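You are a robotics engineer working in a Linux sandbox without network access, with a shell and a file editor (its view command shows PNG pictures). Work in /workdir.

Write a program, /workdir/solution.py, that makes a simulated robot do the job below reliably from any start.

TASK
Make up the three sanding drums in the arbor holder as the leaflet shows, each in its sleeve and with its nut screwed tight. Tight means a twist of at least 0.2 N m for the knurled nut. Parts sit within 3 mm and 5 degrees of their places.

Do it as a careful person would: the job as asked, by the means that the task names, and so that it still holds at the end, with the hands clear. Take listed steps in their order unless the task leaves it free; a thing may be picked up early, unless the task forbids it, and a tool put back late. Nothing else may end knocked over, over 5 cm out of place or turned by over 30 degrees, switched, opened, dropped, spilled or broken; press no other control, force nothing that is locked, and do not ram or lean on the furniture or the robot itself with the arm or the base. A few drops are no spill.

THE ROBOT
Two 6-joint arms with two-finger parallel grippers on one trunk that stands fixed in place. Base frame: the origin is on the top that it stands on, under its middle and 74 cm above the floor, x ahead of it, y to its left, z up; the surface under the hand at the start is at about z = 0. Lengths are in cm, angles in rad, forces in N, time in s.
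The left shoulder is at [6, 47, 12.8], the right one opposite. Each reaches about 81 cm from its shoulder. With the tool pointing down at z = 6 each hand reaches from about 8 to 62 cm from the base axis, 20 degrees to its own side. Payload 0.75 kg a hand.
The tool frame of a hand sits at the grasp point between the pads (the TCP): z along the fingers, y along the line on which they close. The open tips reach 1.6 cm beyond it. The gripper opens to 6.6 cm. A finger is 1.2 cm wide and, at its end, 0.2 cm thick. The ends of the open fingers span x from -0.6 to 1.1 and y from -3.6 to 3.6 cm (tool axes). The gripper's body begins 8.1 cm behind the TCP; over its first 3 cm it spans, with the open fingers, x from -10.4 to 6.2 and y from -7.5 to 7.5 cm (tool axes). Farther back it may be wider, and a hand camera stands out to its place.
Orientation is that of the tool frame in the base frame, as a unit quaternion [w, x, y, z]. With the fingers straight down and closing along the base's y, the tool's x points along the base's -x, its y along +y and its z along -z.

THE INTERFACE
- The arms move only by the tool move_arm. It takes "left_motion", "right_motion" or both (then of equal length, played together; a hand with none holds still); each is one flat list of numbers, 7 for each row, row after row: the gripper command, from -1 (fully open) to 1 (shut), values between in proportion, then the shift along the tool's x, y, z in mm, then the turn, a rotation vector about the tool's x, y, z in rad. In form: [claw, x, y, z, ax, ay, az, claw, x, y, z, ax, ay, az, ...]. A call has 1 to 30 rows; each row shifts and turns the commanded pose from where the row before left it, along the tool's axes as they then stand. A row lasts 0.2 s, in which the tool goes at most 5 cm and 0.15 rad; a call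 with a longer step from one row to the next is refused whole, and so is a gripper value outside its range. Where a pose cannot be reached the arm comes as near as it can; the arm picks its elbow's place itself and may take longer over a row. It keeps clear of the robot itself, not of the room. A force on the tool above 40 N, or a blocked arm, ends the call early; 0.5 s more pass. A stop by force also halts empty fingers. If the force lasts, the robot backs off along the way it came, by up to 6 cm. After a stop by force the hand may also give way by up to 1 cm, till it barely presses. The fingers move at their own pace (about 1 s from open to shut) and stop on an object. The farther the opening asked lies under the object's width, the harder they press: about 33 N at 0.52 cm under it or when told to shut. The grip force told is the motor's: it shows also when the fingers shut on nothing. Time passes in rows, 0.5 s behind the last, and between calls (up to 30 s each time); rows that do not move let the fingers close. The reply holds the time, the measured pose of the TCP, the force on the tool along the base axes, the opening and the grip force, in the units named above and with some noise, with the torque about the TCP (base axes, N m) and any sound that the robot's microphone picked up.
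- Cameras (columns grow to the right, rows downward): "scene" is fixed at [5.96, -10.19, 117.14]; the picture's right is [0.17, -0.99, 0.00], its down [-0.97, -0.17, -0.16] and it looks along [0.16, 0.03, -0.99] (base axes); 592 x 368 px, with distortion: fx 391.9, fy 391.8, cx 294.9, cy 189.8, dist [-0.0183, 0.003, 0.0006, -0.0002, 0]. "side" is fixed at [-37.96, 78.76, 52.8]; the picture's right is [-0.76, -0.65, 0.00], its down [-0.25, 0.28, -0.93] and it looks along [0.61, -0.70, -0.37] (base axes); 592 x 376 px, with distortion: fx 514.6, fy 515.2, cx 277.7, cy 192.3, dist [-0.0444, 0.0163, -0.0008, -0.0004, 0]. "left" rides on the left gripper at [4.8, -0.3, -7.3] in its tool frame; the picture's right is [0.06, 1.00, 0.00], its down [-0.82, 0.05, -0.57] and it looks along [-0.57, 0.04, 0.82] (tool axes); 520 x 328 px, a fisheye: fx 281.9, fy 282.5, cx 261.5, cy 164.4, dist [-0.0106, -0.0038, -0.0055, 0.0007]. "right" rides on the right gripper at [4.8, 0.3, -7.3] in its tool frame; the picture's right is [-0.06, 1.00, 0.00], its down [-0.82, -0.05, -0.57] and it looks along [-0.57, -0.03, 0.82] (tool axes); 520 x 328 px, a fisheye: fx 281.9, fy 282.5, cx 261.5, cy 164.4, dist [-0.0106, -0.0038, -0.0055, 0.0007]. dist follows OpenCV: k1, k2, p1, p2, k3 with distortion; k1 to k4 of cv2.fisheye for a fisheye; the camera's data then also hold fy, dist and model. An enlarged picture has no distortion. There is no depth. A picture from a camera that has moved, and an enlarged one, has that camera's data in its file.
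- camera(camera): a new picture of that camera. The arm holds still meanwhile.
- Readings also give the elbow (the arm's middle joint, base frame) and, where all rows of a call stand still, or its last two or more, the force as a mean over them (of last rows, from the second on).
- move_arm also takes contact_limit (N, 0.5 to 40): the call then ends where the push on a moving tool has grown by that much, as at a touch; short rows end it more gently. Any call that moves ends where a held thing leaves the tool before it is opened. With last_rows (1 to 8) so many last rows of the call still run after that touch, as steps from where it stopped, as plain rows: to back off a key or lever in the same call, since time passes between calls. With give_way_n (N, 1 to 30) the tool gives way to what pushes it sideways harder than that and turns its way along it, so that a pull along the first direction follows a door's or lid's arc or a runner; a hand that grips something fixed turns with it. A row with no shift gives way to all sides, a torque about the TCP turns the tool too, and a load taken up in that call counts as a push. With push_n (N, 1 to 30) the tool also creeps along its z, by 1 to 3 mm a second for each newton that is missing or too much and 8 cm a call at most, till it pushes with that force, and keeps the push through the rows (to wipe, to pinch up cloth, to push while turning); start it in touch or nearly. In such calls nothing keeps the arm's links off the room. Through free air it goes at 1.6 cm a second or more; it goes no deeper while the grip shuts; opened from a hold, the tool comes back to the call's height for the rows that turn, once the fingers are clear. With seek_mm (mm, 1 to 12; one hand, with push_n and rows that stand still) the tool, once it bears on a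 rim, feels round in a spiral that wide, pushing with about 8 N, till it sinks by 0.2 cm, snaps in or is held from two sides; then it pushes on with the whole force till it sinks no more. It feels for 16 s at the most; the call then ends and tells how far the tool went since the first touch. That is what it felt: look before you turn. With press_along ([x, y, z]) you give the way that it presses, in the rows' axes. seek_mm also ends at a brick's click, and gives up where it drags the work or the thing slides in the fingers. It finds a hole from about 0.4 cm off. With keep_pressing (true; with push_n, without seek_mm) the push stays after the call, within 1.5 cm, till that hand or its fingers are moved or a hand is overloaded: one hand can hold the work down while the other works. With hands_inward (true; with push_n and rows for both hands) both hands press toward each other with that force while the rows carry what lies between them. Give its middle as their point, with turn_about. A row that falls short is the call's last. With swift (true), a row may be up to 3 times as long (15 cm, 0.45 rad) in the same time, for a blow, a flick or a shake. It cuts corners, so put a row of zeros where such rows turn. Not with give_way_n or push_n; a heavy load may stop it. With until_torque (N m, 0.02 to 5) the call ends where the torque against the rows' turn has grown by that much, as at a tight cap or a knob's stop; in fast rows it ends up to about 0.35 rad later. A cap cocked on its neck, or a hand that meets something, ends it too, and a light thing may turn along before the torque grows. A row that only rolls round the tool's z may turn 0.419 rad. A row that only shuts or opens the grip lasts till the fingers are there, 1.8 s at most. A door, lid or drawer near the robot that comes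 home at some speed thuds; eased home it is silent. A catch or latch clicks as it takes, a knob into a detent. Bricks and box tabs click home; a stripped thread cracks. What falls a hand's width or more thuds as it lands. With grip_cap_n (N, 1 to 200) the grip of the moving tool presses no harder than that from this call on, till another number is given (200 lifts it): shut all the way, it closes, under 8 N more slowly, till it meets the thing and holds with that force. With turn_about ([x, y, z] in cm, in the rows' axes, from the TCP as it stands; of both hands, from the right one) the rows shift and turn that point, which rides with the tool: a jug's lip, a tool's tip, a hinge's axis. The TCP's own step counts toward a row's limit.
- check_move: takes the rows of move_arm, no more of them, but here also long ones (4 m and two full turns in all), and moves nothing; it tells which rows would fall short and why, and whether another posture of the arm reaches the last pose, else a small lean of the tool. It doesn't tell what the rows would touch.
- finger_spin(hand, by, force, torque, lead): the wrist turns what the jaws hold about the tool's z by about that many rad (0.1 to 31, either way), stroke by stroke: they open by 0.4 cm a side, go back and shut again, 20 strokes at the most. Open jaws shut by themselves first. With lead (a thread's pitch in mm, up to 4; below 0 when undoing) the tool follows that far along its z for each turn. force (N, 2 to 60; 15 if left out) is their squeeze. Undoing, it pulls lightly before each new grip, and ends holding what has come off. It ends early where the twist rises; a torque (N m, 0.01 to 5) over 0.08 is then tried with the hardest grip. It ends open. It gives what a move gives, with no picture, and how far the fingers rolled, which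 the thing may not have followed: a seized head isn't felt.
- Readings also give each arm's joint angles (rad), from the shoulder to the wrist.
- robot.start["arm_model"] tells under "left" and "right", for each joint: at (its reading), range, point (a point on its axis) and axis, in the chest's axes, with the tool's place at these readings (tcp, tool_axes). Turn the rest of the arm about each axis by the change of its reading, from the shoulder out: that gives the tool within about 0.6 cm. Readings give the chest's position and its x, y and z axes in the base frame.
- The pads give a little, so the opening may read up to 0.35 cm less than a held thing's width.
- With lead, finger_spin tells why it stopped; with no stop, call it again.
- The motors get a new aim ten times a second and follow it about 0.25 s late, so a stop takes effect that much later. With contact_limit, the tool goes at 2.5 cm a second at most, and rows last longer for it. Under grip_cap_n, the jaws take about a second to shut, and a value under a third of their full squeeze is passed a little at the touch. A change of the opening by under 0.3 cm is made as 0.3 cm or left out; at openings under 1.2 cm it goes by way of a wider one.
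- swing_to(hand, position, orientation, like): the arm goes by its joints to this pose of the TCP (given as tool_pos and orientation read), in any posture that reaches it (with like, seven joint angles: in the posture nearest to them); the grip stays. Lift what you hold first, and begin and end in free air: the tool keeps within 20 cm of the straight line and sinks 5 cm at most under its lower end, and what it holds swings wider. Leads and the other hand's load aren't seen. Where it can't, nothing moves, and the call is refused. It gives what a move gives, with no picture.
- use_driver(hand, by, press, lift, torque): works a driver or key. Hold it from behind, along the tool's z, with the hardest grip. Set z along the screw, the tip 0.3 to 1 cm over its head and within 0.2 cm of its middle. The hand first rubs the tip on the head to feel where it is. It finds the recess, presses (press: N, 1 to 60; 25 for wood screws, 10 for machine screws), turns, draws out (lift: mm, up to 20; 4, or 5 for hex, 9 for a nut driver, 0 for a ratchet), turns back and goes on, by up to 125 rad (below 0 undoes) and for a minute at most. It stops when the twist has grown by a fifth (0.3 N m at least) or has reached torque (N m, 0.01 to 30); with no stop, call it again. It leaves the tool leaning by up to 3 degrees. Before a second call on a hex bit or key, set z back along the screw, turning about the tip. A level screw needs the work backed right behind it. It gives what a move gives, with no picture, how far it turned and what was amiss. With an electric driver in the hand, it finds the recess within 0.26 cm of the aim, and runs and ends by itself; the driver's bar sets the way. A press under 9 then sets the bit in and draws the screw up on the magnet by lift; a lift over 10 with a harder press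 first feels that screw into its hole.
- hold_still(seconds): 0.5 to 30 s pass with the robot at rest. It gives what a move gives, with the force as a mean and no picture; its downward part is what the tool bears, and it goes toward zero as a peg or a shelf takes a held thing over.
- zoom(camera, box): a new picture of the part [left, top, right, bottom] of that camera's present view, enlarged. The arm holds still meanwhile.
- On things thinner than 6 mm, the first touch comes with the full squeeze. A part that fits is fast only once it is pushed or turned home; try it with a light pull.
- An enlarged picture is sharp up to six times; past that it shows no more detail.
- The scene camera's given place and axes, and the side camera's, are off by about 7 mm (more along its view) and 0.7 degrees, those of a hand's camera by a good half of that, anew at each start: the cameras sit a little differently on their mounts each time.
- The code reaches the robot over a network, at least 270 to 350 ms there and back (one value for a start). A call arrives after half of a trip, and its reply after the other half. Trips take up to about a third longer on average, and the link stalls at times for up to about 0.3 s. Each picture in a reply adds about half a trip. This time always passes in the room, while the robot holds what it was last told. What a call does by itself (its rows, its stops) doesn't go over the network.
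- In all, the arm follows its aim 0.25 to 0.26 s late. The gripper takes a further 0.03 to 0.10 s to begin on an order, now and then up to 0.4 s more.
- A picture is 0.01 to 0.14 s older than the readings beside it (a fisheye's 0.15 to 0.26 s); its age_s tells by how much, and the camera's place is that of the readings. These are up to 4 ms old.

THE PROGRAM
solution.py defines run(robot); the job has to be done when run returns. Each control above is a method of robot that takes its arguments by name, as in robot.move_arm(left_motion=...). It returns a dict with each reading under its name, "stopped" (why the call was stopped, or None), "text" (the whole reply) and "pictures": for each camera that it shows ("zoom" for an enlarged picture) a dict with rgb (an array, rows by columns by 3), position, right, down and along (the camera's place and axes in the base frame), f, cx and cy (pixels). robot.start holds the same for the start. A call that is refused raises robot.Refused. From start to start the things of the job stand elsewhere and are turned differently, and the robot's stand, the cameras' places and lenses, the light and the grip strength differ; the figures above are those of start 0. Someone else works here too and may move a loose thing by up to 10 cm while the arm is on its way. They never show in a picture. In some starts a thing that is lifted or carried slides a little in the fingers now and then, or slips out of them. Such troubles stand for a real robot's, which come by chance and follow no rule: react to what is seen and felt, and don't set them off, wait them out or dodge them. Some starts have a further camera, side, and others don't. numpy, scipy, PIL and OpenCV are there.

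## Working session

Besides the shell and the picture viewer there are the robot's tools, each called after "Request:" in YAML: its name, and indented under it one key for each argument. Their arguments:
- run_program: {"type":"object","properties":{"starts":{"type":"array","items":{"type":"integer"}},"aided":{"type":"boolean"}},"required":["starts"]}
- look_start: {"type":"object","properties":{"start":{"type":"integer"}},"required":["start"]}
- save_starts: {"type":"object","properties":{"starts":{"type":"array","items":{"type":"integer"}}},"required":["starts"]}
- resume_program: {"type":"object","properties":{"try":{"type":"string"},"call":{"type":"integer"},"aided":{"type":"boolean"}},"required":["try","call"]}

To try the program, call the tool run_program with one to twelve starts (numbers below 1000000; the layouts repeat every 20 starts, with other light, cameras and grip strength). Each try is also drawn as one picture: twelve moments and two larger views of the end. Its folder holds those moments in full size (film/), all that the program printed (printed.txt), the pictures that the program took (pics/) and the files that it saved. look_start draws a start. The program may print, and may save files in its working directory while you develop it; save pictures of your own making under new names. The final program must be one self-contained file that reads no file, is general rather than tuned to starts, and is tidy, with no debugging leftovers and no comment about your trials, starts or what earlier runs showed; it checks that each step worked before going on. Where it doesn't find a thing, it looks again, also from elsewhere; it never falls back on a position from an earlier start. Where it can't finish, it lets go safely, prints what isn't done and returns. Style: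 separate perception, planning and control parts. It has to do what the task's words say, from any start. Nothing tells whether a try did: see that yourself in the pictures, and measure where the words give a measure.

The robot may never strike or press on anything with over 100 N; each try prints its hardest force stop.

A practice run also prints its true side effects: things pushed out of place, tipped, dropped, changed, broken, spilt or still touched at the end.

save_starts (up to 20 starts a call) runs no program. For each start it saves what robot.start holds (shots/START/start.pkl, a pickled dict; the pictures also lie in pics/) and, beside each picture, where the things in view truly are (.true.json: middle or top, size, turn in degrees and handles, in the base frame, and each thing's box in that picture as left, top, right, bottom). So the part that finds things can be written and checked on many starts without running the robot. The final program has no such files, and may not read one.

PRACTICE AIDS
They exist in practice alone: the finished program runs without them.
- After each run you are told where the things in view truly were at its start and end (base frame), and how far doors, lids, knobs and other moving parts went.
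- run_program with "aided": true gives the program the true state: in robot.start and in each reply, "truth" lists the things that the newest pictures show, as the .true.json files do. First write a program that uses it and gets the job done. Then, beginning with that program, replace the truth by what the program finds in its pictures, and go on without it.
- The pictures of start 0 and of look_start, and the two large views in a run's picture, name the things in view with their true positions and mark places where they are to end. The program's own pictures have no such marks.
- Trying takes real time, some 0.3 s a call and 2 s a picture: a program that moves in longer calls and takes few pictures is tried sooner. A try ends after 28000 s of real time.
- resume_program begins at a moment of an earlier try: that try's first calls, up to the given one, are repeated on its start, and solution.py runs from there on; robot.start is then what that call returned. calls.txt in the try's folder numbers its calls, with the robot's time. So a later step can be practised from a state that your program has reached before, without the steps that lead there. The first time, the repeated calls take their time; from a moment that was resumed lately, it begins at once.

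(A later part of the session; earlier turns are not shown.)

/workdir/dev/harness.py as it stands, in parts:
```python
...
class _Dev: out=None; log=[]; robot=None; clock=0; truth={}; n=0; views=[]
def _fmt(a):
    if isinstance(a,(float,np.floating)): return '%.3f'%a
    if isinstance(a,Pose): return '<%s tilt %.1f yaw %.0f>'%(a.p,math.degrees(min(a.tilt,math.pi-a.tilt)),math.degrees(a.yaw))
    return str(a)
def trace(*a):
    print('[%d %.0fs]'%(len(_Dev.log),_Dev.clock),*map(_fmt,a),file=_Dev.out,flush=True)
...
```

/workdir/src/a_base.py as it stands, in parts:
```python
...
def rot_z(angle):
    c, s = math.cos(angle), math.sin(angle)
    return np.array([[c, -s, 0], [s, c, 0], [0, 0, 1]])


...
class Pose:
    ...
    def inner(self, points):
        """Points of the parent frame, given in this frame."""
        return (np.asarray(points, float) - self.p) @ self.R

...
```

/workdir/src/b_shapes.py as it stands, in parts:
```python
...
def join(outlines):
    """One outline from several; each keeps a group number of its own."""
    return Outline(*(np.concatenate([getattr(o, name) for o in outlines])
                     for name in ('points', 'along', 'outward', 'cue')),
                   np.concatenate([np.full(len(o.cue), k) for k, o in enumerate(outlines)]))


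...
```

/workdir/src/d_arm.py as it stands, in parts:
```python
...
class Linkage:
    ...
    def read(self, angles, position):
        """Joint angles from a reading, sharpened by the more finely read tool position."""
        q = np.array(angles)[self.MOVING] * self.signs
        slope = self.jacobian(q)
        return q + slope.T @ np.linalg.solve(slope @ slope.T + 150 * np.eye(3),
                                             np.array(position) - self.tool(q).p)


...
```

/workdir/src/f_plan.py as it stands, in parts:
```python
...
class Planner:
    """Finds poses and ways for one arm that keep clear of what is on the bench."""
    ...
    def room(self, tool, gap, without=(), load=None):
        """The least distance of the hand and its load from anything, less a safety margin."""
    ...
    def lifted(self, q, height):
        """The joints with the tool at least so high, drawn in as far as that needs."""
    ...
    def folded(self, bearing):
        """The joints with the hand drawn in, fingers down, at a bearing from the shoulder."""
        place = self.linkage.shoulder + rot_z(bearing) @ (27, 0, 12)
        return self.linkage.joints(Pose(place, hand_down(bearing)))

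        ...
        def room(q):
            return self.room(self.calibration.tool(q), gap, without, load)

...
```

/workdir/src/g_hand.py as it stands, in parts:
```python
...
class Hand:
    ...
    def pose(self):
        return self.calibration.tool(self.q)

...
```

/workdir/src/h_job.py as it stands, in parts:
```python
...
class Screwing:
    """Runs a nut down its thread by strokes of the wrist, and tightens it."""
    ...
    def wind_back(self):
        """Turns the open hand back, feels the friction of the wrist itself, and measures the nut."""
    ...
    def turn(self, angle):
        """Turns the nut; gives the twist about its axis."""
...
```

```bash
cd /workdir && cat src/d_arm.py dev/harness.py build.py dev/tw.py; ls runs | tail -15
```

```text
# ======================================================================================
# Perception: where an arm and its camera truly are
# ======================================================================================

class Linkage:
    """The kinematics of one arm as its motors read it, with six joint angles."""

    MOVING = [0, 1, 3, 4, 5, 6]
    FLANGE = np.array([[0.0, 0, 1], [0, 1, 0], [-1, 0, 0]])

    def __init__(self, start, side):
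        model = start['arm_model'][side]
        points, axes = np.array(model['point']), np.array(model['axis'])
        at = np.array(model['at'])[self.MOVING]
        mirror = np.sign(axes[0, 2])
        self.signs = np.array([mirror, 1, 1, mirror, 1, mirror])
        self.limits = np.sort(np.array(model['range'])[self.MOVING] * self.signs[:, None], axis=1)
        self.shoulder = points[1] + np.array(start['chest position'])
        self.upper_arm = (points[3] - points[1]) @ (rot_z(at[0] * mirror) @ rot_y(at[1]))
        self.forearm = np.linalg.norm(points[5] - points[3])
        self.hand = np.linalg.norm(np.array(model['tcp']) - points[5])
        self.upper_length = np.linalg.norm(self.upper_arm)
        self.crank = math.atan2(self.upper_arm[0], self.upper_arm[2])

    def elbow(self, q):
        return self.shoulder + rot_z(q[0]) @ rot_y(q[1]) @ self.upper_arm

    def tool(self, q):
        forearm = rot_z(q[0]) @ rot_y(q[1] + q[2] - math.pi / 2)
        axes = forearm @ rot_x(q[3]) @ rot_y(q[4]) @ rot_x(q[5]) @ self.FLANGE
        return Pose(self.elbow(q) + forearm[:, 0] * self.forearm + axes[:, 2] * self.hand, axes)

    def joints(self, tool):
        """The elbow-up joint angles of a tool pose, or None out of reach."""
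        wrist = tool.p - tool.R[:, 2] * self.hand - self.shoulder
        out, far, upper = math.hypot(wrist[0], wrist[1]), np.linalg.norm(wrist), self.upper_length
        if not 5 < far < upper + self.forearm:
            return None
        lean = (math.atan2(out, wrist[2])
                - math.acos((upper ** 2 + far ** 2 - self.forearm ** 2) / (2 * upper * far)))
        waist, lift = math.atan2(wrist[1], wrist[0]), lean - self.crank
        bend = math.atan2(out - upper * math.sin(lean), wrist[2] - upper * math.cos(lean)) - lift
        m = (rot_z(waist) @ rot_y(lift + bend - math.pi / 2)).T @ tool.R @ self.FLANGE.T
        return np.array([waist, lift, bend, math.atan2(m[1, 0], -m[2, 0]),
                         math.acos(min(1.0, max(-1.0, m[0, 0]))), math.atan2(m[0, 1], m[0, 2])])

    def jacobian(self, q, point=(0, 0, 0)):
        """How a point that rides with the tool moves with each joint."""
        here = self.tool(q).outer(point)
        return np.array([self.tool(q + k * 1e-5).outer(point) - here for k in np.eye(6)]).T * 1e5

    def read(self, angles, position):
        """Joint angles from a reading, sharpened by the more finely read tool position."""
        q = np.array(angles)[self.MOVING] * self.signs
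        slope = self.jacobian(q)
        return q + slope.T @ np.linalg.solve(slope @ slope.T + 150 * np.eye(3),
                                             np.array(position) - self.tool(q).p)


class Calibration:
    """The true poses of a tool and its camera, from the joint readings.

    The unknowns are the pose of the arm's foot, the joints' zero errors, the sag of the links
    and the seat of the camera.  They are fitted to all views of the holder so far.
    """

    FOOT, ZEROS, SEAT, SAG = slice(0, 6), slice(6, 12), slice(12, 18), slice(18, 21)
    SPREAD = np.r_[2.0, 2.0, 0.5, 0.005, 0.005, 0.03, 0.001, 0.02, 0.02, 0.06, 0.06, 0.06,
                   0.5, 0.5, 0.5, 0.008, 0.008, 0.008, 0.01, 0.01, 0.01]
    SCATTER = np.diag(np.r_[[0.012] * 3, [0.0005] * 3] ** 2)

    def __init__(self, linkage, mount):
        self.linkage, self.mount = linkage, mount
        self.values = np.zeros(len(self.SPREAD))
        self.covariance = np.diag(self.SPREAD ** 2)
        self.views = []

    def joint_errors(self, q, values):
        upper, fore = math.sin(q[1] + self.linkage.crank), math.sin(q[1] + q[2])
        hand = math.sin(q[1] + q[2] + q[4])
        sag = values[self.SAG]
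        return values[self.ZEROS] + [0, sag[0] * (upper - 0.5), sag[1] * (fore - 1), 0, sag[2] * hand, 0]

    def foot(self, values):
        shoulder = Pose(self.linkage.shoulder)
        return shoulder.nudged(values[self.FOOT]) @ shoulder.inverse()

    def tool(self, q, values=None):
        values = self.values if values is None else values
        return self.foot(values) @ self.linkage.tool(q + self.joint_errors(q, values))

    def seat(self, values=None):
        """The camera's pose in the tool frame."""
        return self.mount.nudged((self.values if values is None else values)[self.SEAT])

    def camera(self, q, values=None):
        return self.tool(q, values) @ self.seat(values)

    def joints(self, tool):
        """The readings at which the tool truly has this pose, or None out of reach."""
        true = self.linkage.joints(self.foot(self.values).inverse() @ tool)
        if true is None:
            return None
        return true - self.joint_errors(true - self.values[self.ZEROS], self.values)

    def joints_of(self, picture):
        return self.linkage.joints(picture.given @ self.mount.inverse())

    def spread_of(self, q, thing):
        """The covariance of where a thing that stands at a known pose seems to be."""
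        seen = self.camera(q).inverse() @ thing
        slope = np.array([thing.step_to(self.camera(q, self.values + k * 1e-5) @ seen)
                          for k in np.eye(len(self.values))]).T * 1e5
        return slope @ self.covariance @ slope.T

    def add_view(self, q, holder, fit):
        """Takes in a fit of the holder, made with the camera's pose as known so far."""
        information = fit.information + 0.01 * np.eye(6)
        seen = self.camera(q).inverse() @ fit.pose
        lever = self.lever(seen)
        covariance = np.linalg.inv(information) + lever @ self.SCATTER @ lever.T
        variances, directions = np.linalg.eigh(covariance)
        whiten = (directions / np.sqrt(np.maximum(variances, 1e-9))).T
        self.views.append((q, seen, holder, whiten, np.linalg.solve(information, fit.gradient)))
        self.refit()

    @staticmethod
    def lever(seen):
        """How a nudge of the camera shows as a nudge of a thing that it sees."""
        return np.array([seen.step_to(Pose().nudged(k * 1e-5) @ seen) for k in np.eye(6)]).T * 1e5

    def misses(self, values):
        each = [whiten @ (seen.step_to(self.camera(q, values).inverse() @ holder) + offset)
                for q, seen, holder, whiten, offset in self.views]
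        return np.concatenate([*each, values / self.SPREAD])

    def refit(self):
        result = least_squares(self.misses, self.values, x_scale=self.SPREAD, loss='soft_l1',
                               f_scale=3.0, max_nfev=5)
        self.values = result.x
        self.covariance = np.linalg.inv(result.jac.T @ result.jac + np.diag(0.1 / self.SPREAD ** 2))


# ---- dev harness ----
import pickle as _pickle, traceback as _tb, time as _time
from PIL import Image as _Image
np.set_printoptions(precision=2,suppress=True,linewidth=190)
class _Dev: out=None; log=[]; robot=None; clock=0; truth={}; n=0; views=[]
def _fmt(a):
    if isinstance(a,(float,np.floating)): return '%.3f'%a
    if isinstance(a,Pose): return '<%s tilt %.1f yaw %.0f>'%(a.p,math.degrees(min(a.tilt,math.pi-a.tilt)),math.degrees(a.yaw))
    return str(a)
def trace(*a):
    print('[%d %.0fs]'%(len(_Dev.log),_Dev.clock),*map(_fmt,a),file=_Dev.out,flush=True)
def draw(name,pic,items):
    if globals().get('RESUME') and len(_Dev.log)<RESUME[1]: return
    im=np.clip(pic.colours,0,255).astype(np.uint8)
    for shape,pose in items:
        o=visible_outline(pic,shape,pose)
        if not len(o.cue): continue
        e,n,f=match_edges(pic,pose,o,2); px=pic.project(pose.outer(o.points)); f&=np.linalg.norm(e-px,axis=1)<1.0
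        for p,k in zip(px,f):
            x,y=np.round(p).astype(int); im[y:y+2,x:x+2]=(0,255,0) if k else (255,0,0)
    _Dev.n+=1; tp=lambda P:(P.p.copy(),P.R.copy())
    call,cam=_Dev.lastpic
    _Dev.views.append(dict(name=name,call=call,cam=cam,pose=tp(pic.pose),tool=tp(pic.tool) if hasattr(pic,'tool') else None,items=[(s.__dict__.get('height'),s.__dict__.get('radius'),tp(p)) for s,p in items],gaps=dict(_Dev.gaps)))
    _Image.fromarray(im).save('v%03d_%03d_%s.jpg'%(len(_Dev.log),_Dev.n,name.replace(' ','_')),quality=90)
class _Logged:
    def __init__(s,robot):
        s._r=robot; s.start=robot.start; s.Refused=robot.Refused; s._old=[]
        if globals().get('RESUME'):
            import glob
            d,n=RESUME; d='/workdir/runs/'+d; s.start,log=_pickle.load(open(d+'/log.pkl','rb')); s._old=log[:n]
            fs=sorted((f for f in glob.glob(d+'/pics/*.png') if not f.split('/')[-1].startswith('000_')),key=lambda f:int(f.split('/')[-1].split('_')[0]))
            fresh=[p for e in log for p in e[3].get('pictures',{}).values() if 'file' not in p]
            for p,f in zip(fresh,fs[len(fs)-len(fresh):]): p['file']=f
    def _answer(s,name,kw):
        k=len(_Dev.log)
        if k>=len(s._old): return getattr(s._r,name)(**kw)
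        assert s._old[k][0]==name,('replay differs at',k,name,s._old[k][0])
        r=dict(s._old[k][3])
        if 'refused' in r: raise s.Refused(r['refused'])
        r['pictures']={c:dict(p,rgb=np.array(_Image.open(p['file']).convert('RGB'))) for c,p in r.get('pictures',{}).items()}
        return r
    def __getattr__(s,name):
        def call(**kw):
            try: r=s._answer(name,kw)
            except s.Refused as e:
                trace('REFUSED',name,e); _Dev.log.append((name,None,kw,{'refused':str(e)})); raise
            slim=dict(r); slim['pictures']={k:{a:b for a,b in p.items() if a!='rgb'} for k,p in r.get('pictures',{}).items()}
            _Dev.log.append((name,None,kw,slim)); _Dev.clock=r.get('clock',_Dev.clock)
            if r.get('pictures'): _Dev.lastpic=(len(_Dev.log),list(r['pictures'])[0]); _Dev.lastcam=kw.get('camera')
            if 'left_finger_gap' in r: _Dev.gaps={h:r[h+'_finger_gap'] for h in SIDES}
            if r.get('truth'): _Dev.truth=r['truth']
            if r.get('stopped'): trace('STOPPED',name,r['stopped'][:200])
            return r
        return call
_run=run
def run(robot):
    _Dev.out=open('out.txt','w'); _Dev.log=[]; t=_time.time()
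    logged=_Logged(robot)
    try: _run(logged)
    except Exception: trace(_tb.format_exc()); print(_tb.format_exc()[-120:])
    finally:
        trace('END real',_time.time()-t,'cpu',_time.process_time()); _pickle.dump((logged.start,_Dev.log),open('log.pkl','wb')); _pickle.dump(_Dev.views,open('views.pkl','wb'))
"""build.py final | dev [experiment.py]: joins src/*.py into solution.py"""
import sys,glob,re,ast
mode=sys.argv[1]
text='\n'.join(open(f).read().rstrip('\n')+'\n\n' for f in sorted(glob.glob('/workdir/src/*.py'))).rstrip('\n')+'\n'
if mode=='final':
    tree=ast.parse(text); drop=set()
    for n in ast.walk(tree):
        if isinstance(n,ast.Expr) and isinstance(n.value,ast.Call) and getattr(n.value.func,'id','') in('trace','draw'):
            drop|=set(range(n.lineno,n.end_lineno+1))
    text=''.join(l for k,l in enumerate(text.splitlines(True),1) if k not in drop)
    ast.parse(text)
else:
    for f in sys.argv[2:]: text+='\n\n'+open(f).read()
    text+='\n\n'+open('/workdir/dev/harness.py').read()
open('/workdir/solution.py','w').write(text)
print(len(text.splitlines()),'lines')
"""tw.py run: twist per stroke"""
import sys,glob,re
d=sorted(glob.glob('/workdir/runs/'+sys.argv[1]))[-1]; row=[]; last=''
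for l in open(d+'/out.txt'):
    l=re.sub(r' +',' ',l).replace('[ ','[').replace(' ]',']')
    if ' roll ' in l:
        w=l.split(); row.append(int(round(100*float(w[5])))); last=l[l.index('F'):].strip()
    elif ' nut [' in l or 'tighten' in l or 'SCREWED' in l or 'TROUBLE' in l:
        if row: print('      ',*row,'|',last); row=[]
        print(l.strip()[:110])
023_start2
023_start3
023_start9
024_start3
025_start3
026_start10
026_start11
026_start12
026_start13
026_start14
026_start4
026_start5
026_start6
026_start7
026_start8
```

```bash
cd /workdir && python3 dev/tw.py 026_start8 | head -70; grep -h "STOPPED" runs/026_start8/out.txt | head
```

```text
[17 11s] found nut [33.2 -21.91 0.] 0.706
[17 11s] found nut [47.3 14.98 0.01] 0.699
[17 11s] found nut [51.44 -28.67 0.] 0.672
[426 634s] hold nut [-0.01 0.35 -0.59 -0.18 0.41 0.] 173 177 gap 2.530
[428 638s] hold nut [-0.1 -0.01 0.1 -0.09 0.27 -0.] 168 177 gap 2.530
[437 648s] hold nut [-0.26 -0.02 0.01 -0.06 1.38 -0.] 167 177 gap 2.530
[443 657s] seated medium nut [-0.72 -0.24 1.32 -0.04 0.77 0.] 192 228
[443 657s] ===== tighten medium nut left
[449 669s] nut [-0.69 0.05 7.79] 0.004 0.900 tool [1.4 -4.23 64.58] idle 0.030
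       7 -1 5 | F [0. -0.4 4.9] gap 2.430 [0.23 -0.01 1.67]
[463 690s] nut [-0.89 -0.04 6.65] 0.010 0.952 tool [-2.5 1.59 23.79] idle 0.040
       4 3 1 | F [3. -6.9 3.3] gap 2.460 [0.02 0.11 2.04]
[475 707s] nut [-0.83 0.15 5.6] 0.009 0.947 tool [-0.96 3.24 25.81] idle 0.010
       0 3 2 | F [0.5 -0.3 0.2] gap 2.500 [0.2 0.04 2.02]
[485 723s] nut [-0.62 0.06 4.11] 0.007 0.916 tool [-2.65 3.75 25.] idle 0.000
       7 6 6 | F [-1. 0.2 7.5] gap 2.460 [0.14 0.01 1.83]
[499 743s] nut [-0.9 -0.1 3.12] 0.011 0.939 tool [-1.22 2.32 17.35] idle 0.020
       2 2 4 | F [0.2 -0.9 -3.] gap 2.430 [0.18 0.12 2.06]
[510 760s] nut [-0.85 0.62 1.86] 0.012 0.930 tool [-2.86 4.34 22.89] idle 0.030
       5 6 6 | F [1.6 -1.9 4.4] gap 2.460 [0.18 0. 2.03]
[521 776s] nut [-0.62 -0.01 0.82] 0.009 0.961 tool [-2.8 2.69 20.5] idle 0.070
       2 6 5 3 5 5 12 21 | F [-1. -0.4 4.7] gap 2.500 [-0.01 0.02 2.04]
[539 798s] nut [-0.92 -0.09 0.62] 0.011 0.952 tool [-0.95 2.93 16.62] idle 0.030
       21 21 27 25 24 13 9 21 32 10 | F [10. -4.9 1.5] gap 2.340 [1.19 -0.27 2.03]
[555 816s] TROUBLE the left wrist was stopped
[559 822s] ===== tighten medium nut left
[565 831s] nut [-0.9 0.03 1.31] 0.005 0.795 tool [1.01 -0.24 56.12] idle -0.010
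       19 25 | F [0.7 -2.3 1.9] gap 2.430 [-0.01 -0. 1.85]
[577 846s] nut [-0.84 0.11 0.45] 0.010 0.939 tool [-2.03 2.13 18.74] idle 0.030
       19 27 23 33 26 29 22 12 19 28 13 | F [10.6 -5.8 -2.7] gap 2.370 [1.13 -0.21 1.97]
[595 867s] nut [-0.44 0.17 0.61] 0.006 0.873 tool [7.15 7.99 20.33] idle 0.030
       16 22 28 26 25 19 9 26 7 16 | F [8.7 -4.7 -5.1] gap 2.220 [1.17 -0.5 2.16]
[610 884s] TROUBLE the left wrist was stopped
[614 890s] ===== tighten medium nut left
[620 899s] nut [-1.3 -0.18 1.92] 0.010 0.772 tool [0.98 -1.21 57.72] idle -0.020
       8 6 | F [3.6 -5.2 7.5] gap 2.430 [-0.26 0.03 1.83]
[628 912s] TROUBLE the left wrist was stopped
[632 917s] ===== tighten medium nut left
[638 928s] nut [-1.14 -0.06 1.61] 0.010 0.734 tool [2.43 -2.09 54.5] idle 0.020
       10 5 | F [3.3 0.4 3.] gap 2.370 [-0.53 -0.02 1.75]
[646 941s] TROUBLE the left wrist was stopped
[650 947s] ===== tighten medium nut left
[656 957s] nut [-0.91 0.33 1.09] 0.011 0.817 tool [1.05 -2.26 58.82] idle 0.090
       0 5 23 5 -5 -3 2 16 14 | F [2.1 -2.5 3.1] gap 2.430 [-0.25 -0.01 1.97]
[675 982s] nut [-0.61 0.04 0.67] 0.010 0.930 tool [0.25 3.63 17.81] idle 0.060
       3 18 14 23 27 20 5 22 1 -27 | F [10. -3.1 -4.5] gap 1.980 [1.46 -0.49 2.14]
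[694 1003s] TROUBLE the left wrist was stopped
[555 816s] STOPPED move_arm stopped in row 1 (left hand): the held thing left the tool; the commanded pose is now the measured one
[610 884s] STOPPED move_arm stopped in row 1 (left hand): the held thing left the tool; the commanded pose is now the measured one
[628 912s] STOPPED move_arm stopped in row 5 (left hand): the held thing left the tool; the commanded pose is now the measured one
[646 941s] STOPPED move_arm stopped in row 5 (left hand): the held thing left the tool; the commanded pose is now the measured one
[694 1003s] STOPPED move_arm stopped in row 1 (left hand): the held thing left the tool; the commanded pose is now the measured one
```

```bash
cd /workdir && grep " roll " runs/026_start8/out.txt | sed -n '29,40p;43,54p' | cut -c1-130; for s in 7 4 10; do echo == $s; python3 dev/tw.py 026_start$s | grep -v "nut \[" | grep -v found | grep -v "hold nut" | grep -E "[0-9]+ [0-9]+ [0-9]+ [0-9]+ [0-9]+ [0-9]+|TROUBLE|SCREWED|=====" | head -24 | cut -c1-140; done
```

```text
[547 808s]    roll -2.447 twist 0.269 F [ 12.1 -13.1  -0.1] gap 2.450 [ 0.37 -0.15  1.94]
[548 808s]    roll -2.347 twist 0.247 F [ 8.3 -7.2 -2. ] gap 2.460 [ 0.41 -0.14  1.96]
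[549 810s]    roll -2.244 twist 0.238 F [ 12.  -11.3   0.1] gap 2.500 [ 0.48 -0.12  1.96]
[550 810s]    roll -2.145 twist 0.133 F [ 12.4 -12.1  -0.5] gap 2.500 [ 0.59 -0.13  1.95]
[551 811s]    roll -2.044 twist 0.087 F [ 13.  -12.4   0.7] gap 2.430 [ 0.75 -0.12  1.97]
[552 812s]    roll -1.946 twist 0.209 F [10.4 -8.  -1.2] gap 2.430 [ 0.86 -0.17  1.99]
[553 813s]    roll -1.847 twist 0.318 F [ 8.6 -5.8 -2.3] gap 2.430 [ 0.96 -0.23  2.  ]
[554 814s]    roll -1.740 twist 0.103 F [10.  -4.9  1.5] gap 2.340 [ 1.19 -0.27  2.03]
[571 840s]    roll -0.812 twist 0.189 F [ 3.9 -6.6  3.9] gap 2.430 [0.02 0.   1.87]
[572 841s]    roll -0.667 twist 0.250 F [ 0.7 -2.3  1.9] gap 2.430 [-0.01 -0.    1.85]
[580 851s]    roll -2.628 twist 0.188 F [ 8.2 -9.8 -0.4] gap 2.430 [ 0.32 -0.2   1.91]
[581 852s]    roll -2.527 twist 0.272 F [ 7.1 -7.7 -1.5] gap 2.430 [ 0.34 -0.23  1.92]
[584 855s]    roll -2.229 twist 0.265 F [ 11.1 -11.4  -2.2] gap 2.480 [ 0.38 -0.12  1.93]
[585 856s]    roll -2.131 twist 0.286 F [  9.7 -10.5  -2.1] gap 2.500 [ 0.46 -0.11  1.94]
[586 857s]    roll -2.030 twist 0.218 F [ 12.5 -11.7  -0.7] gap 2.500 [ 0.58 -0.11  1.93]
[587 858s]    roll -1.929 twist 0.115 F [12.4 -9.5 -0.3] gap 2.450 [ 0.74 -0.11  1.92]
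[588 859s]    roll -1.833 twist 0.191 F [ 11.8 -10.6  -0.3] gap 2.430 [ 0.82 -0.12  1.92]
[589 860s]    roll -1.731 twist 0.275 F [12.3 -9.2 -3.3] gap 2.430 [ 0.92 -0.18  1.95]
[590 861s]    roll -1.628 twist 0.132 F [10.6 -5.8 -2.7] gap 2.370 [ 1.13 -0.21  1.97]
[600 874s]    roll -2.642 twist 0.162 F [  8.9 -10.6  -0.1] gap 2.430 [ 0.63 -0.27  2.05]
[601 875s]    roll -2.546 twist 0.216 F [ 8.  -7.7 -3. ] gap 2.450 [ 0.61 -0.32  2.05]
[602 876s]    roll -2.450 twist 0.275 F [ 9.7 -9.3 -3.7] gap 2.450 [ 0.57 -0.3   2.08]
[603 877s]    roll -2.347 twist 0.259 F [ 10.8 -11.2  -2.7] gap 2.460 [ 0.58 -0.26  2.09]
[604 878s]    roll -2.251 twist 0.250 F [ 12.2 -12.   -1.9] gap 2.500 [ 0.58 -0.22  2.09]
== 7
[382 613s] TROUBLE the small sleeve is not where it was
[478 743s] ===== tighten small nut left
       13 11 8 23 23 25 18 14 14 26 5 | F [8.6 -4. -0.8] gap 2.320 [1.15 -0.3 2.13]
       8 13 24 28 29 22 18 20 18 8 12 | F [9.8 -7.9 -1.1] gap 2.240 [1.06 -0.45 2.17]
[627 962s] SCREWED [0.24 0.28] 0.030
[678 1036s] ===== tighten large nut right
       4 3 6 3 4 0 1 1 4 1 1 3 2 0 3 9 13 16 | F [3.9 2.6 3.1] gap 2.450 [0.12 0.03 2.03]
       3 18 17 17 26 19 15 20 | F [-0.8 9.7 -4.2] gap 2.400 [1.15 -0.4 2.12]
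[794 1212s] TROUBLE the right wrist was stopped
[798 1217s] ===== tighten large nut right
       12 5 9 15 19 20 18 10 18 4 | F [-0.3 13. -0.7] gap 2.100 [1.28 -0.43 1.96]
[837 1270s] TROUBLE the right wrist was stopped
[841 1275s] ===== tighten large nut right
       19 17 8 10 17 28 23 26 15 22 1 | F [-1.9 12.6 0.] gap 2.320 [1.29 -0.25 1.94]
       10 6 15 14 27 22 15 9 20 24 10 | F [-0.5 12.4 -0.5] gap 2.320 [0.99 -0.46 2.23]
[900 1351s] SCREWED [0.26 0.25] -0.026
[928 1395s] ===== tighten medium nut right
       2 -2 3 4 4 2 1 | F [1.3 0.4 0.5] gap 2.500 [0.15 0.05 1.95]
       -1 7 4 3 0 -1 1 6 0 8 12 19 | F [3.3 0.8 1.7] gap 2.450 [0.07 -0.02 1.96]
       8 9 12 18 20 22 22 1 13 -2 -17 | F [-0.9 13.2 -2.1] gap 1.960 [1.42 -0.43 2.09]
       1 6 25 26 25 20 12 19 22 3 12 | F [0.2 11.5 -5.3] gap 2.260 [1.13 -0.49 2.25]
[1064 1594s] SCREWED [0.22 0.25] -0.014
== 4
[437 670s] ===== tighten medium nut left
       7 2 3 4 5 6 3 3 9 2 5 2 9 22 28 | F [3. -7. 1.6] gap 2.450 [-0.05 -0.04 1.79]
       8 14 22 30 29 30 29 25 12 26 26 | F [12.7 -10.4 -4.5] gap 2.420 [1.07 -0.28 2.21]
       13 8 22 29 24 29 22 17 17 0 | F [12.7 -10.1 -4.2] gap 2.140 [1.44 -0.44 2.23]
[574 862s] TROUBLE the left wrist was stopped
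[578 868s] ===== tighten medium nut left
       18 13 10 14 19 26 21 24 3 22 | F [10.4 -7.7 -6.] gap 2.380 [1.26 -0.14 2.24]
[609 907s] TROUBLE the left wrist was stopped
[613 913s] ===== tighten medium nut left
       20 21 15 12 22 28 27 34 23 20 22 | F [11.3 -8.4 -12.2] gap 2.430 [1.09 -0.1 2.15]
       20 13 11 20 24 25 32 29 16 | F [9.9 -7.7 -4.2] gap 2.380 [1.2 -0.21 2.18]
[667 981s] TROUBLE the left wrist was stopped
[671 986s] ===== tighten medium nut left
       16 18 9 17 29 34 28 32 14 22 8 | F [9.5 -4.6 -3.6] gap 2.140 [1.42 -0.42 2.18]
       22 12 10 25 30 26 30 33 19 10 29 | F [8.3 -4.1 -6.8] gap 2.430 [1.08 -0.28 2.22]
[728 1058s] SCREWED [0.32 0.31] 0.015
[758 1106s] ===== tighten large nut right
       3 2 1 3 0 -1 5 2 2 5 3 -1 25 26 | F [4.1 2.5 0.2] gap 2.500 [0.18 -0.01 1.99]
       26 17 11 18 23 19 3 14 | F [3.1 12.9 -4.6] gap 2.290 [1.32 -0.2 2.22]
[880 1278s] TROUBLE the right wrist was stopped
[884 1284s] ===== tighten large nut right
       22 16 6 16 22 26 2 14 | F [3.3 12. 0.9] gap 2.340 [1.22 -0.18 2.13]
[917 1326s] TROUBLE the right wrist was stopped
== 10
[446 712s] ===== tighten small nut left
       15 14 7 16 26 27 24 11 17 | F [9.1 -7.1 0.] gap 2.350 [1.34 -0.3 2.1]
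[554 888s] TROUBLE the left wrist was stopped
[558 894s] ===== tighten small nut left
       16 6 11 23 25 28 25 -1 21 | F [7.3 -4.7 -4.7] gap 2.380 [1.26 -0.25 2.12]
[593 944s] TROUBLE the left wrist was stopped
[597 949s] ===== tighten small nut left
       17 14 10 13 13 16 21 -2 15 | F [10. -7.5 -3.7] gap 2.350 [1.31 -0.28 1.98]
[647 1018s] TROUBLE the left wrist was stopped
[651 1024s] ===== tighten small nut left
       19 17 11 14 20 30 31 26 10 20 | F [9.2 -7.1 -0.8] gap 2.380 [1.29 -0.28 2.07]
[684 1069s] TROUBLE the left wrist was stopped
[688 1075s] ===== tighten small nut left
       20 21 15 10 19 26 26 26 14 1 | F [10.1 -1.9 -0.9] gap 1.700 [1.64 -0.3 2.14]
[740 1146s] TROUBLE the left wrist was stopped
```

```bash
cd /workdir && cat dev/yaws2.py; python3 dev/yaws2.py 026_start4 | head -60 | cut -c1-150
```

```text
"""yaws2.py run: per slow step: net twist / arbor turn / nut-arbor turn"""
import sys,pickle,glob,re,numpy as np
d=sorted(glob.glob('/workdir/runs/'+sys.argv[1]))[-1]; start,log=pickle.load(open(d+'/log.pkl','rb')); row=[]
def flush():
    global row
    if len(row)>4:
        R=np.array(row); a=np.degrees(np.unwrap(np.radians(R[:,1]))); n=np.degrees(np.unwrap(np.radians(R[:,2]-R[:,1])))
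        k=max(0,int(np.argmax(n<n[-1]+14))-1); f=lambda v:' '.join('%3d'%round(x) for x in v[k:k+42])
        print(' twist',f(R[:,0]*100)); print(' arbor',f((a+30)%60-30 if 0 else a-round((a[0]-30)/60)*60-30)); print(' nut  ',f(n-n[-1]),'rel',n[-1]%360); print(' Fz   ',f(R[:,3]))
    row=[]
for l in open(d+'/out.txt'):
    if 'tighten' in l: side=l.split()[-1]; print(l.strip())
    elif ' roll ' in l:
        w=l.split(); r=log[int(w[0][1:])-1][3]; p=np.array(r[side+'_tool_pos'])
        y={t['name'].split()[-1]:t['yaw'] for t in r['truth'] if np.linalg.norm(np.array(t['centre'][:2])-p[:2])<4.5}
        if 'arbor' in y and 'nut' in y: row.append((float(w[5]),y['arbor'],y['nut'],r[side+'_contact_force'][2]))
    elif 'idle' in l: flush()
[437 670s] ===== tighten medium nut left
 twist   2   9  22  28
 arbor  -1  -1  -4  -8
 nut    23  12   4   0 rel 197.0
 Fz      3   5   2   2
 twist   8  14  22  30  29  30  29  25  12  26  26
 arbor  -2  -5  -8 -11 -14 -16 -17 -18 -15 -14 -15
 nut     3   3   3   2   1   0   0   1   0   0   0 rel 194.0
 Fz     -1  -2  -4  -4  -2  -7  -8  -6  -5  -3  -4
[578 868s] ===== tighten medium nut left
 twist  13   8  22  29  24  29  22  17  17   0
 arbor  -4  -3  -5  -8 -11 -13 -13 -10  -9   0
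 nut     2   1   2   1   1   1   0   0   0   0 rel 192.00000000000003
 Fz     -2  -2  -5  -4  -3  -6  -5  -4  -3  -4
[613 913s] ===== tighten medium nut left
 twist  18  13  10  14  19  26  21  24   3  22
 arbor  -9 -11 -11 -11 -14 -17 -20 -22 -23 -19
 nut     0   0   0   0   0   0   0   0   0   0 rel 192.00000000000003
 Fz      0  -2   1   0   0  -2   0  -3  -3  -6
 twist  20  21  15  12  22  28  27  34  23  20  22
 arbor  -8 -11 -12 -11 -12 -15 -18 -21 -24 -26 -28
 nut     1   1   1   1   1   0   0   0   0   0   0 rel 189.0
 Fz     -4  -2  -4  -3  -4  -4  -3  -6  -7  -5 -12
[671 986s] ===== tighten medium nut left
 twist  20  13  11  20  24  25  32  29  16
 arbor  -4  -4  -4  -7 -10 -13 -15 -15 -12
 nut     0   0   0   0   0  -1  -1  -1   0 rel 189.0
 Fz     -1   0  -3  -3  -2   0  -5  -4  -4
 twist  16  18   9  17  29  34  28  32  14  22   8
 arbor  -7  -9  -8  -7 -10 -13 -16 -17 -15 -12  -1
 nut     1   1   1   1   1   0   1   1   0   0   0 rel 187.0
 Fz     -1  -2  -3  -2  -3  -3  -5  -6  -4  -3  -4
 twist  22  12  10  25  30  26  30  33  19  10  29
 arbor  -3  -4  -4  -5  -9 -13 -15 -16 -16 -14 -13
 nut     0   0   1   0   0   0   0   0   0   0   0 rel 187.0
 Fz     -1  -2  -3  -4  -4  -1  -6  -6  -5  -2  -7
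[758 1106s] ===== tighten large nut right
 twist   1   1   1
 arbor  -5  -6  -7
 nut    21  11   0 rel 173.0
 Fz      0   3   0
 twist   3  -1  25  26
 arbor  -2  -1  -2  -4
 nut    24  11   1   0 rel 19.0
 Fz      2   1   3   0
[884 1284s] ===== tighten large nut right
 twist  26  17  11  18  23  19   3  14
 arbor  -4  -5  -4  -2  -2  -3   0   0
 nut     1   1   1   1   0   0   0   0 rel 18.0
 Fz      0   0   0  -3  -2  -1  -3  -5
```

```bash
cd /workdir && grep -n -B3 "does not show on" runs/026_start6/out.txt | cut -c1-150 | head; ls runs/026_start6 | grep spun | tail -12; tail -12 runs/026_start5/out.txt | cut -c1-170; grep found runs/026_start5/out.txt | cut -c1-70
```

```text
665-[1042 1453s]    roll -1.721 twist 0.101 F [11.6 -7.7 -8.2] gap 2.270 [ 1.33 -0.51  2.17]
666-[1043 1454s]    roll -1.613 twist -0.100 F [ 13.6 -10.9  -4.6] gap 1.960 [ 1.6  -0.5   2.25]
667-[1048 1459s]    nut [-1.74 -1.34  0.85] 0.014 0.351 tool [-17.58  -4.74  25.04] idle -0.240
668:[1048 1459s] TROUBLE the medium nut does not show on its arbor
v809_123_spun.jpg
v822_124_spun.jpg
v834_125_spun.jpg
v844_126_spun.jpg
v857_127_spun.jpg
v870_128_spun.jpg
v883_129_spun.jpg
v906_130_spun.jpg
v930_131_spun.jpg
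v947_132_spun.jpg
v968_133_spun.jpg
v988_134_spun.jpg
[32 52s]   holder 0.231 [ 0.05 -0.51 -2.32  0.    0.4  -0.28] 233 270
[34 60s]   holder 0.140 [ 1.2  -0.02  0.26  0.04 -0.04  0.04] 197 239
[36 64s]   holder 0.102 [ 0.18 -0.14  0.49  0.03  0.2  -0.04] 226 311
[38 67s]   holder 0.092 [-0.23  0.26 -0.24  0.14  0.04 -0.04] 304 336
[40 72s]   holder 0.079 [-0.28  0.03  0.32 -0.02  0.07  0.01] 320 330
[42 78s]   holder 0.077 [ 0.01  0.31  0.22 -0.06  0.13  0.01] 207 293
[44 84s]   holder 0.073 [ 0.03  0.    0.02  0.05  0.08 -0.  ] 321 341
[44 84s] calibration left [-0.12 -1.81 -0.26] [ 0.06  0.17 -0.85 -0.    0.01 -0.68  2.43  1.9   2.33] [ 0.26  0.2  -0.23] sd [0.41 0.5  0.32]
[48 97s]   holder 5.146 [ 7.75 -3.98 -0.95 -1.92  1.07  1.68] 273 273
[50 102s]   holder 1.201 [ 5.44 10.37  7.42  0.59  1.46  1.37] 248 287
[52 108s]   holder 0.527 [-9.28 -2.72  2.24 -0.29  0.08 -1.1 ] 292 310
[55 118s] END real 98.755 cpu 15.524
[24 6s] found small sleeve [32.52 -5.88 -0.07] 0.970
[24 6s] found medium sleeve [ 6.6  -9.78 -0.02] 0.946
[24 6s] found large sleeve [11.04 -0.66 -0.08] 0.925
[24 6s] found small drum [ 9.42 29.2   0.04] 0.822
[24 6s] found nut [15.89 25.94 -0.04] 0.798
[24 6s] found large drum [34.28 10.9   0.1 ] 0.786
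[24 6s] found medium drum [29.82 23.34  0.05] 0.773
[24 6s] found nut [ 26.9  -16.14  -0.  ] 0.727
[24 6s] found nut [ 24.71 -25.48  -0.05] 0.714
```

```bash
cd /workdir && cat > dev/replay.py <<'EOF'
"""replay.py RUN N [extra.py]: runs src offline against a logged run for N calls"""
import sys,os,subprocess,glob,tempfile
run,n=sys.argv[1],int(sys.argv[2])
text='\n'.join(open(f).read() for f in sorted(glob.glob('/workdir/src/*.py')))
text+="\nRESUME=(%r,%d)\n"%(run,n)
for f in sys.argv[3:]: text+='\n'+open(f).read()
text+='\n'+open('/workdir/dev/harness.py').read()
os.makedirs('/tmp/replay',exist_ok=True); os.chdir('/tmp/replay'); open('prog.py','w').write(text)
sys.path.insert(0,'/tmp/replay'); import prog
class Fake:
    start=None
    class Refused(Exception): pass
    def __getattr__(s,k): raise SystemError('live call '+k)
prog.run(Fake())
EOF
cat > /tmp/x.py <<'EOF'
_way=Planner.way
def way(self,start,goal,gap,without=(),load=None):
    try: return _way(self,start,goal,gap,without,load)
    except Trouble:
        T=self.calibration.tool
        print('start',start,_fmt(T(start)),self.room(T(start),gap),'goal',goal,_fmt(T(goal)),self.room(T(goal),gap))
        for z in (10,16,22):
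            a,b=self.lifted(start,z),self.lifted(goal,z)
            print(z,a,b,np.array([self.room(T(q),gap) for q in np.linspace(a,b,12)]))
        w=[start,self.lifted(start,20),self.folded(start[0]),self.folded(goal[0]),self.lifted(goal,20),goal]
        for a,b in zip(w,w[1:]): print(T(b).p,np.array([self.room(T(q),gap) for q in np.linspace(a,b,12)]))
        print({k:_fmt(v) for k,v in zip('HRL',self.bench.furniture.values())},self.linkage.shoulder)
        raise
Planner.way=way
EOF
python3 dev/replay.py 026_start5 55 /tmp/x.py
```

```text
start [ 1.44  0.82  0.54 -0.2   1.73  1.41] <[16.31  7.68 15.28] tilt 12.6 yaw -2> 4.154487354067248 goal [ 1.65 -0.13  2.06 -0.57  0.98  1.3 ] <[ 10.59 -11.42  15.72] tilt 32.6 yaw 35> 3.8419683455754114
10 [ 1.44  0.82  0.54 -0.2   1.73  1.41] [ 1.65 -0.13  2.06 -0.57  0.98  1.3 ] [ 4.16  2.64  1.21  0.01 -1.32 -2.68 -3.03 -0.93 -2.   -0.52  1.7   3.84]
16 [ 1.44  0.84  0.48 -0.2   1.77  1.4 ] [ 1.65 -0.13  2.06 -0.57  0.99  1.3 ] [ 4.16  2.67  1.24  0.05 -1.29 -2.71 -3.24 -1.12 -2.03 -0.62  1.65  3.84]
22 [ 1.44  0.63  0.66 -0.2   1.8   1.4 ] [ 1.65 -0.18  1.9  -0.5   1.17  1.17] [ 2.71  1.66  0.5  -0.78 -2.17 -1.89 -0.3  -1.36 -0.91  0.61  2.31  3.84]
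[15.94  5.72 20.  ] [4.15 4.06 3.97 3.88 3.79 3.7  3.61 3.53 3.44 3.36 3.29 3.21]
[  8.52 -20.74  24.75] [3.21 3.19 2.57 1.81 1.32 0.62 0.92 2.46 3.72 6.13 7.48 8.27]
[  2.57 -20.52  24.75] [8.27 7.81 7.39 7.01 6.69 6.42 6.21 6.07 5.99 5.98 6.03 6.09]
[ 10.6  -11.42  20.  ] [6.09 5.23 4.74 4.69 5.   5.49 6.02 5.45 4.77 4.28 3.99 3.84]
[ 10.59 -11.42  15.72] [3.84 3.83 3.81 3.8  3.79 3.79 3.79 3.79 3.8  3.81 3.82 3.84]
{'H': '<[22.01  2.41  0.  ] tilt 0.0 yaw -0>', 'R': '<[ 9.94 14.97 -0.  ] tilt 0.0 yaw -0>', 'L': '<[40.96 -5.1   0.  ] tilt 26.9 yaw 1>'} [  5.99 -47.    12.82]
Stopped: no clear way.
Not done: the small arbor is not fitted, the medium arbor is not fitted, the large arbor is not fitted, the small drum is not fitted, the medium drum is not fitted, the large drum is not fitted, the small sleeve is not fitted, the medium sleeve is not fitted, the large sleeve is not fitted, the small nut is not fitted, the medium nut is not fitted, the large nut is not fitted
```

```bash
cd /workdir && cat dev/x9.py | head -30; cat > dev/x10.py <<'EOF'
RESUME=('026_start8',539)
_take=Screwing.take_hold
def take_hold(self):
    if len(_Dev.log)<RESUME[1]: return _take(self)
    hand=self.hand
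    for lean,d,step in [(0.6,0,0.1),(0.9,0,0.1),(0.9,-0.3,0.1),(0.9,-0.6,0.1),(0.6,-0.3,0.1),(1.2,-0.3,0.1),(0.6,-0.6,0.1),(0.9,0.2,0.1),(0.9,-0.3,0.2),(0.6,-0.3,0.2),(0.3,-0.3,0.1),(1.2,0,0.1)]:
        _take(self); hand.lean(hand.pose.R@rot_z(d)@(0,lean,0)); tw=[]; xs=[]
        for k in range(12):
            tw.append(self.turn(step)); xs.append(hand.pose.inner(self.nut.pose.p)[0])
            if abs(xs[-1]-0.25)>0.55: break
        trace('EXP',lean,d,step,np.int32(np.array(tw)*100),'x',np.int32(np.array(xs)*100),'F',np.linalg.norm(hand.force[:2]))
        self.wind_back()
    raise SystemError
Screwing.take_hold=take_hold
EOF
python3 build.py dev dev/x10.py; sed -n 538,542p runs/026_start8/calls.txt | cut -c1-120
```

```text
RESUME=('023_start3',494)
_take=Screwing.take_hold
def rel(h):
    p=np.array(_Dev.log[-1][3][h.side+'_tool_pos'])
    y={t['name'].split()[-1]:t['yaw'] for t in _Dev.truth if np.linalg.norm(np.array(t['centre'][:2])-p[:2])<4.5}
    return 'arbor %d rel %d drum %d'%(y['arbor'],(y['nut']-y['arbor'])%360,(y['drum']-y['arbor'])%360)
def say(s,*a):
    h=s.hand; trace('X',*a,'q6 %.0f'%math.degrees(h.q[5]),'T',h.twist,'F',h.force,'gap',h.gap,rel(h),h.pose.inner(s.nut.pose.p),(h.stopped or '')[:90])
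def probe(s,lim,step,n):
    h=s.hand; h.aim=h.aim+np.eye(6)[5]*step*n
    ok=h.send([[h.claw,0,0,0,0,0,step]]*n,until_torque=lim); say(s,'probe',lim,step)
    return ok
def again(s):
    h=s.hand; h.set_fingers(4.4)
    if h.adrift: h.rise(3.0); h.anchor(); h.settle(s.grasp(h.pose.yaw).raised(2.0),HANDLING['nut'].pad,.17,.4)
    else: h.relax()
    s.wind_back(); _take(s); say(s,'held')

def sweep(s,n,step):
    h=s.hand; T=[];A=[]
    for k in range(n):
        h.roll(step); T.append(int(100*(h.twist-s.idle_twist))); A.append(int(rel(h).split()[1]))
    trace('X  twist',*T); trace('X  arbor',*A); say(s,'after')
def exp(s):
    if len(_Dev.log)<RESUME[1]: return _take(s)
    h=s.hand; _take(s); h.roll(2.6); say(s,'free'); again(s)
    for name,d in (('down',(0,0,-0.8)),('down',(0,0,-1.5)),('y',(0,0.6,0)),('y',(0,1.2,0)),('x',(0.6,0,0)),('x',(-0.6,0,0))):
        d=np.array(d,float); w=d if name=='down' else h.pose.R@d
        h.nudge(h.joints(h.pose.shifted(w))-h.q); say(s,'pushed',name,d)
        sweep(s,12,0.1); again(s)
2025 lines
538 797.7 s move_arm
539 798.0 s zoom
540 799.4 s move_arm
541 800.3 s move_arm
542 801.3 s move_arm
```

Request:
resume_program:
  try: "026_start8"
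  call: 539
  aided: true

```text
start 8: the program ran to its end; ended at 1363 s after 477 calls; force stops 0; side effects: none; picture: runs/027_start8/film.png
truly, at the start (base frame, cm): arbor middle [25.5, 22.0, 5.0], turned -90.0 degrees; small rubber drum middle [44.8, 22.4, 2.7], turned -55.0 degrees; small sanding sleeve middle [25.9, -10.6, 2.5], turned 34.0 degrees; arbor middle [25.5, 16.5, 5.0], turned -73.0 degrees; medium rubber drum middle [30.5, 28.6, 2.7], turned 170.0 degrees; medium sanding sleeve middle [48.5, -22.3, 2.5], turned -151.0 degrees; arbor middle [25.5, 11.0, 5.0], turned -56.0 degrees; large rubber drum middle [25.0, 42.2, 2.7], turned -44.0 degrees; large sanding sleeve middle [46.7, -41.4, 2.5], turned 141.0 degrees; knurled nut middle [32.7, -23.4, 0.7], turned -88.0 degrees; knurled nut middle [47.7, 13.1, 0.7], turned 79.0 degrees; knurled nut middle [50.8, -30.6, 0.7], turned 11.0 degrees; leaflet middle [64.7, 2.6, 13.3], turned -93.0 degrees
truly, at the end (base frame, cm): arbor middle [37.6, -5.5, 5.4], turned -91.0 degrees; small rubber drum middle [37.5, 13.4, 6.2], turned -73.0 degrees; small sanding sleeve middle [37.5, 13.5, 6.2], turned 55.0 degrees; arbor middle [37.6, 13.5, 5.4], turned -92.0 degrees; medium rubber drum middle [37.6, 4.0, 6.1], turned 21.0 degrees; medium sanding sleeve middle [37.6, 4.0, 6.2], turned 117.0 degrees; arbor middle [37.6, 4.0, 5.4], turned -149.0 degrees; large rubber drum middle [37.6, -5.4, 6.2], turned 48.0 degrees; large sanding sleeve middle [37.6, -5.4, 6.2], turned -177.0 degrees; knurled nut middle [32.7, -23.4, 0.7], turned -88.0 degrees; knurled nut middle [37.6, 4.0, 9.5], turned -77.0 degrees; knurled nut middle [50.8, -30.6, 0.7], turned 11.0 degrees; leaflet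 middle [64.7, 2.6, 13.3], turned -93.0 degrees; locker door middle [32.0, -86.2, 3.7], turned -93.0 degrees; locker door middle [13.0, -86.2, 3.7], turned -88.0 degrees
  self.take_hold()
    ~~~~~~~~~~~~~~^^
  File "solution.py", line 1960, in take_hold
    raise SystemError
SystemError
```

```bash
cd /workdir && grep -E "EXP|STOPPED| nut \[.*idle" runs/027_start8/out.txt | tail -26 | sed 's/  */ /g' | cut -c1-170; python3 dev/yaws2.py 027_start8 | tail -48 | grep -v Fz | cut -c1-100
```

```text
[763 1075s] nut [ 0.66 -3.33 1.11] 0.022 0.235 tool [17.95 20.47 19.96] idle -0.560
[773 1093s] nut [-1.09 0.24 1.15] 0.005 0.812 tool [ 0.13 0.44 57.7 ] idle 0.060
[785 1107s] EXP 0.600 0 0.100 [ 7 9 20 20 27 25 27 19] x [50 50 55 58 58 65 72 80] F 11.927
[790 1113s] nut [-0.97 0.38 0.62] 0.007 0.899 tool [ 4.06 6.78 20.24] idle 0.060
[806 1130s] EXP 0.900 0 0.100 [ 5 7 16 23 21 18 19 14 7 1 -10 -15] x [47 45 44 44 42 43 48 55 58 60 57 51] F 10.050
[811 1136s] nut [-0.83 0.4 0.3 ] 0.005 0.921 tool [ 3.18 5.54 20.28] idle 0.020
[827 1154s] EXP 0.900 -0.300 0.100 [ -1 2 8 16 13 14 13 0 -10 -6 -5 0] x [12 12 11 11 15 18 19 19 18 14 8 -7] F 4.050
[832 1159s] nut [-0.68 -0.11 0.25] 0.013 0.943 tool [-8.04 -4.53 19.8 ] idle 0.040
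[850 1179s] EXP 0.900 -0.600 0.100 [ 2 13 15 14 17 12 3 -7 -8 -1 -2 0] x [ 3 6 7 10 10 9 9 8 6 6 2 0] F 4.717
[855 1184s] nut [-0.9 -0.16 0.61] 0.015 0.939 tool [-7.39 -4.41 18.64] idle 0.030
[871 1202s] EXP 0.600 -0.300 0.100 [ 8 11 12 19 23 25 22 8 2 -8 -8 4] x [33 35 36 41 43 45 50 51 53 49 29 18] F 16.003
[876 1207s] nut [-1.2 0.33 0.5 ] 0.011 0.947 tool [-8.04 3.72 22.08] idle 0.070
[892 1225s] EXP 1.200 -0.300 0.100 [ 5 5 8 14 21 17 12 0 -9 -6 -2 -2] x [13 16 26 22 26 31 33 34 33 28 18 6] F 6.560
[897 1230s] nut [-1.86 -0.16 0.93] 0.011 0.911 tool [-11.1 -2.24 21.36] idle 0.060
[914 1249s] EXP 0.600 -0.600 0.100 [ 1 9 12 15 16 9 -2 -7 -9 -2 1 1] x [18 19 23 22 21 22 23 26 26 28 27 23] F 3.114
[919 1254s] nut [-1.17 -0.33 0.59] 0.015 0.926 tool [-5.39 -2.59 19.83] idle 0.040
[932 1268s] EXP 0.900 0.200 0.100 [ 5 5 14 18 28 28 24 20 16] x [59 52 48 53 56 60 69 79 95] F 9.179
[937 1274s] nut [-0.71 0.5 0.52] 0.010 0.863 tool [ 5.22 7.79 21.84] idle 0.050
[952 1291s] EXP 0.900 -0.300 0.200 [-1 18 15 12 -3 -5 17 30 23 16 22] x [ 15 14 18 22 20 5 1 4 -3 -22 -36] F 3.384
[957 1296s] nut [-1.04 0.11 0.64] 0.011 0.920 tool [-10.19 -0.98 23.23] idle 0.070
[973 1314s] EXP 0.600 -0.300 0.200 [ 8 15 20 11 -6 -1 17 26 21 14 9 -10] x [ 18 23 30 36 35 18 11 20 14 0 -13 -15] F 7.465
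[978 1320s] nut [-0.83 -0.04 0.59] 0.012 0.926 tool [-4.62 1.22 23.18] idle 0.070
[994 1338s] EXP 0.300 -0.300 0.100 [ 0 9 8 14 20 15 11 0 -2 -8 -3 -5] x [19 18 20 22 26 30 35 35 37 34 29 17] F 5.099
[999 1343s] nut [-1.09 0.12 0.63] 0.010 0.886 tool [-2.92 0.99 23.76] idle 0.010
[1011 1357s] EXP 1.200 0 0.100 [ 7 8 16 16 33 32 24 6] x [55 56 58 55 63 71 79 98] F 8.956
[1016 1363s] nut [-0.38 0.27 0.46] 0.016 0.877 tool [ 4.09 8.35 23.45] idle 0.050
 nut     1   1   1   0   1   0   0   0 rel 78.0
 twist   5   7  17  23  21  19  19  14   7   2 -11 -15
 arbor  -3  -7 -10 -13 -17 -21 -24 -28 -32 -37 -43 -50
 nut     0   1   1   0   0   0  -1   0   0   0   0   0 rel 78.0
 twist  -2   2   8  17  14  15  13   0 -10  -7  -5   0
 arbor  -1  -7 -12 -16 -20 -25 -30 -36 -42 -48 -54 -61
 nut     0   0   0   0   0   0   0   0   0   0   0   0 rel 78.0
 twist   2  13  15  15  18  13   4  -8  -8  -2  -3   0
 arbor  -4  -9 -12 -16 -21 -26 -32 -39 -46 -52 -57 -63
 nut     0   0  -1   0   0   0   0  -1   0   0   0   0 rel 78.0
 twist   8  11  13  20  24  25  23   9   2  -9  -8   4
 arbor  -6  -9 -12 -15 -19 -23 -27 -31 -37 -45 -54 -61
 nut     0   0   0  -1  -1  -1  -1  -1  -1   0  -1   0 rel 78.0
 twist   5   5   8  14  21  18  13   0  -9  -6  -2  -3
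 arbor  -6  -9 -12 -16 -19 -24 -28 -34 -41 -48 -54 -61
 nut     1   0   0   0   0   1   0   0   1   0   0   0 rel 77.0
 twist   2  10  13  16  16   9  -3  -8 -10  -3   2   1
 arbor  -5  -9 -13 -17 -21 -26 -32 -39 -45 -50 -56 -62
 nut     1   0   0   0  -1   0   0   0   0  -1   0   0 rel 77.00000000000006
 twist   5   6  15  19  28  29  25  21  16
 arbor  -3  -7 -10 -13 -16 -19 -20 -20 -18
 nut     2   2   2   1   1   1   1   0   0 rel 75.0
 twist  -2  19  15  12  -4  -6  17  31  23  17  22
 arbor  -6 -14 -22 -31 -43 -57 -67 -75 -79 -78 -82
 nut     2   1   1   1   1   1   0   0   1   0   0 rel 74.0
 twist   8  15  21  11  -6  -1  18  27  21  14  10 -10
 arbor -11 -15 -22 -32 -44 -57 -68 -77 -81 -84 -87 -97
 nut     2   1   0   1   1   1   1   1   0   0   0   0 rel 73.0
 twist   0   9   8  14  21  15  12   0  -2  -9  -4  -5
 arbor  -3  -8 -11 -14 -17 -21 -25 -31 -37 -44 -51 -57
 nut     0   0   1   0   0  -1  -1   0  -1  -1   0   0 rel 73.0
 twist   8   8  16  16  33  33  25   6
 arbor  -2  -4  -6  -9 -12 -14 -15 -13
 nut     0   1   1   0   0   0   0   0 rel 72.0
self.tighten(self.slack_nuts()[0])
File "solution.py", line 1894, in tighten
```

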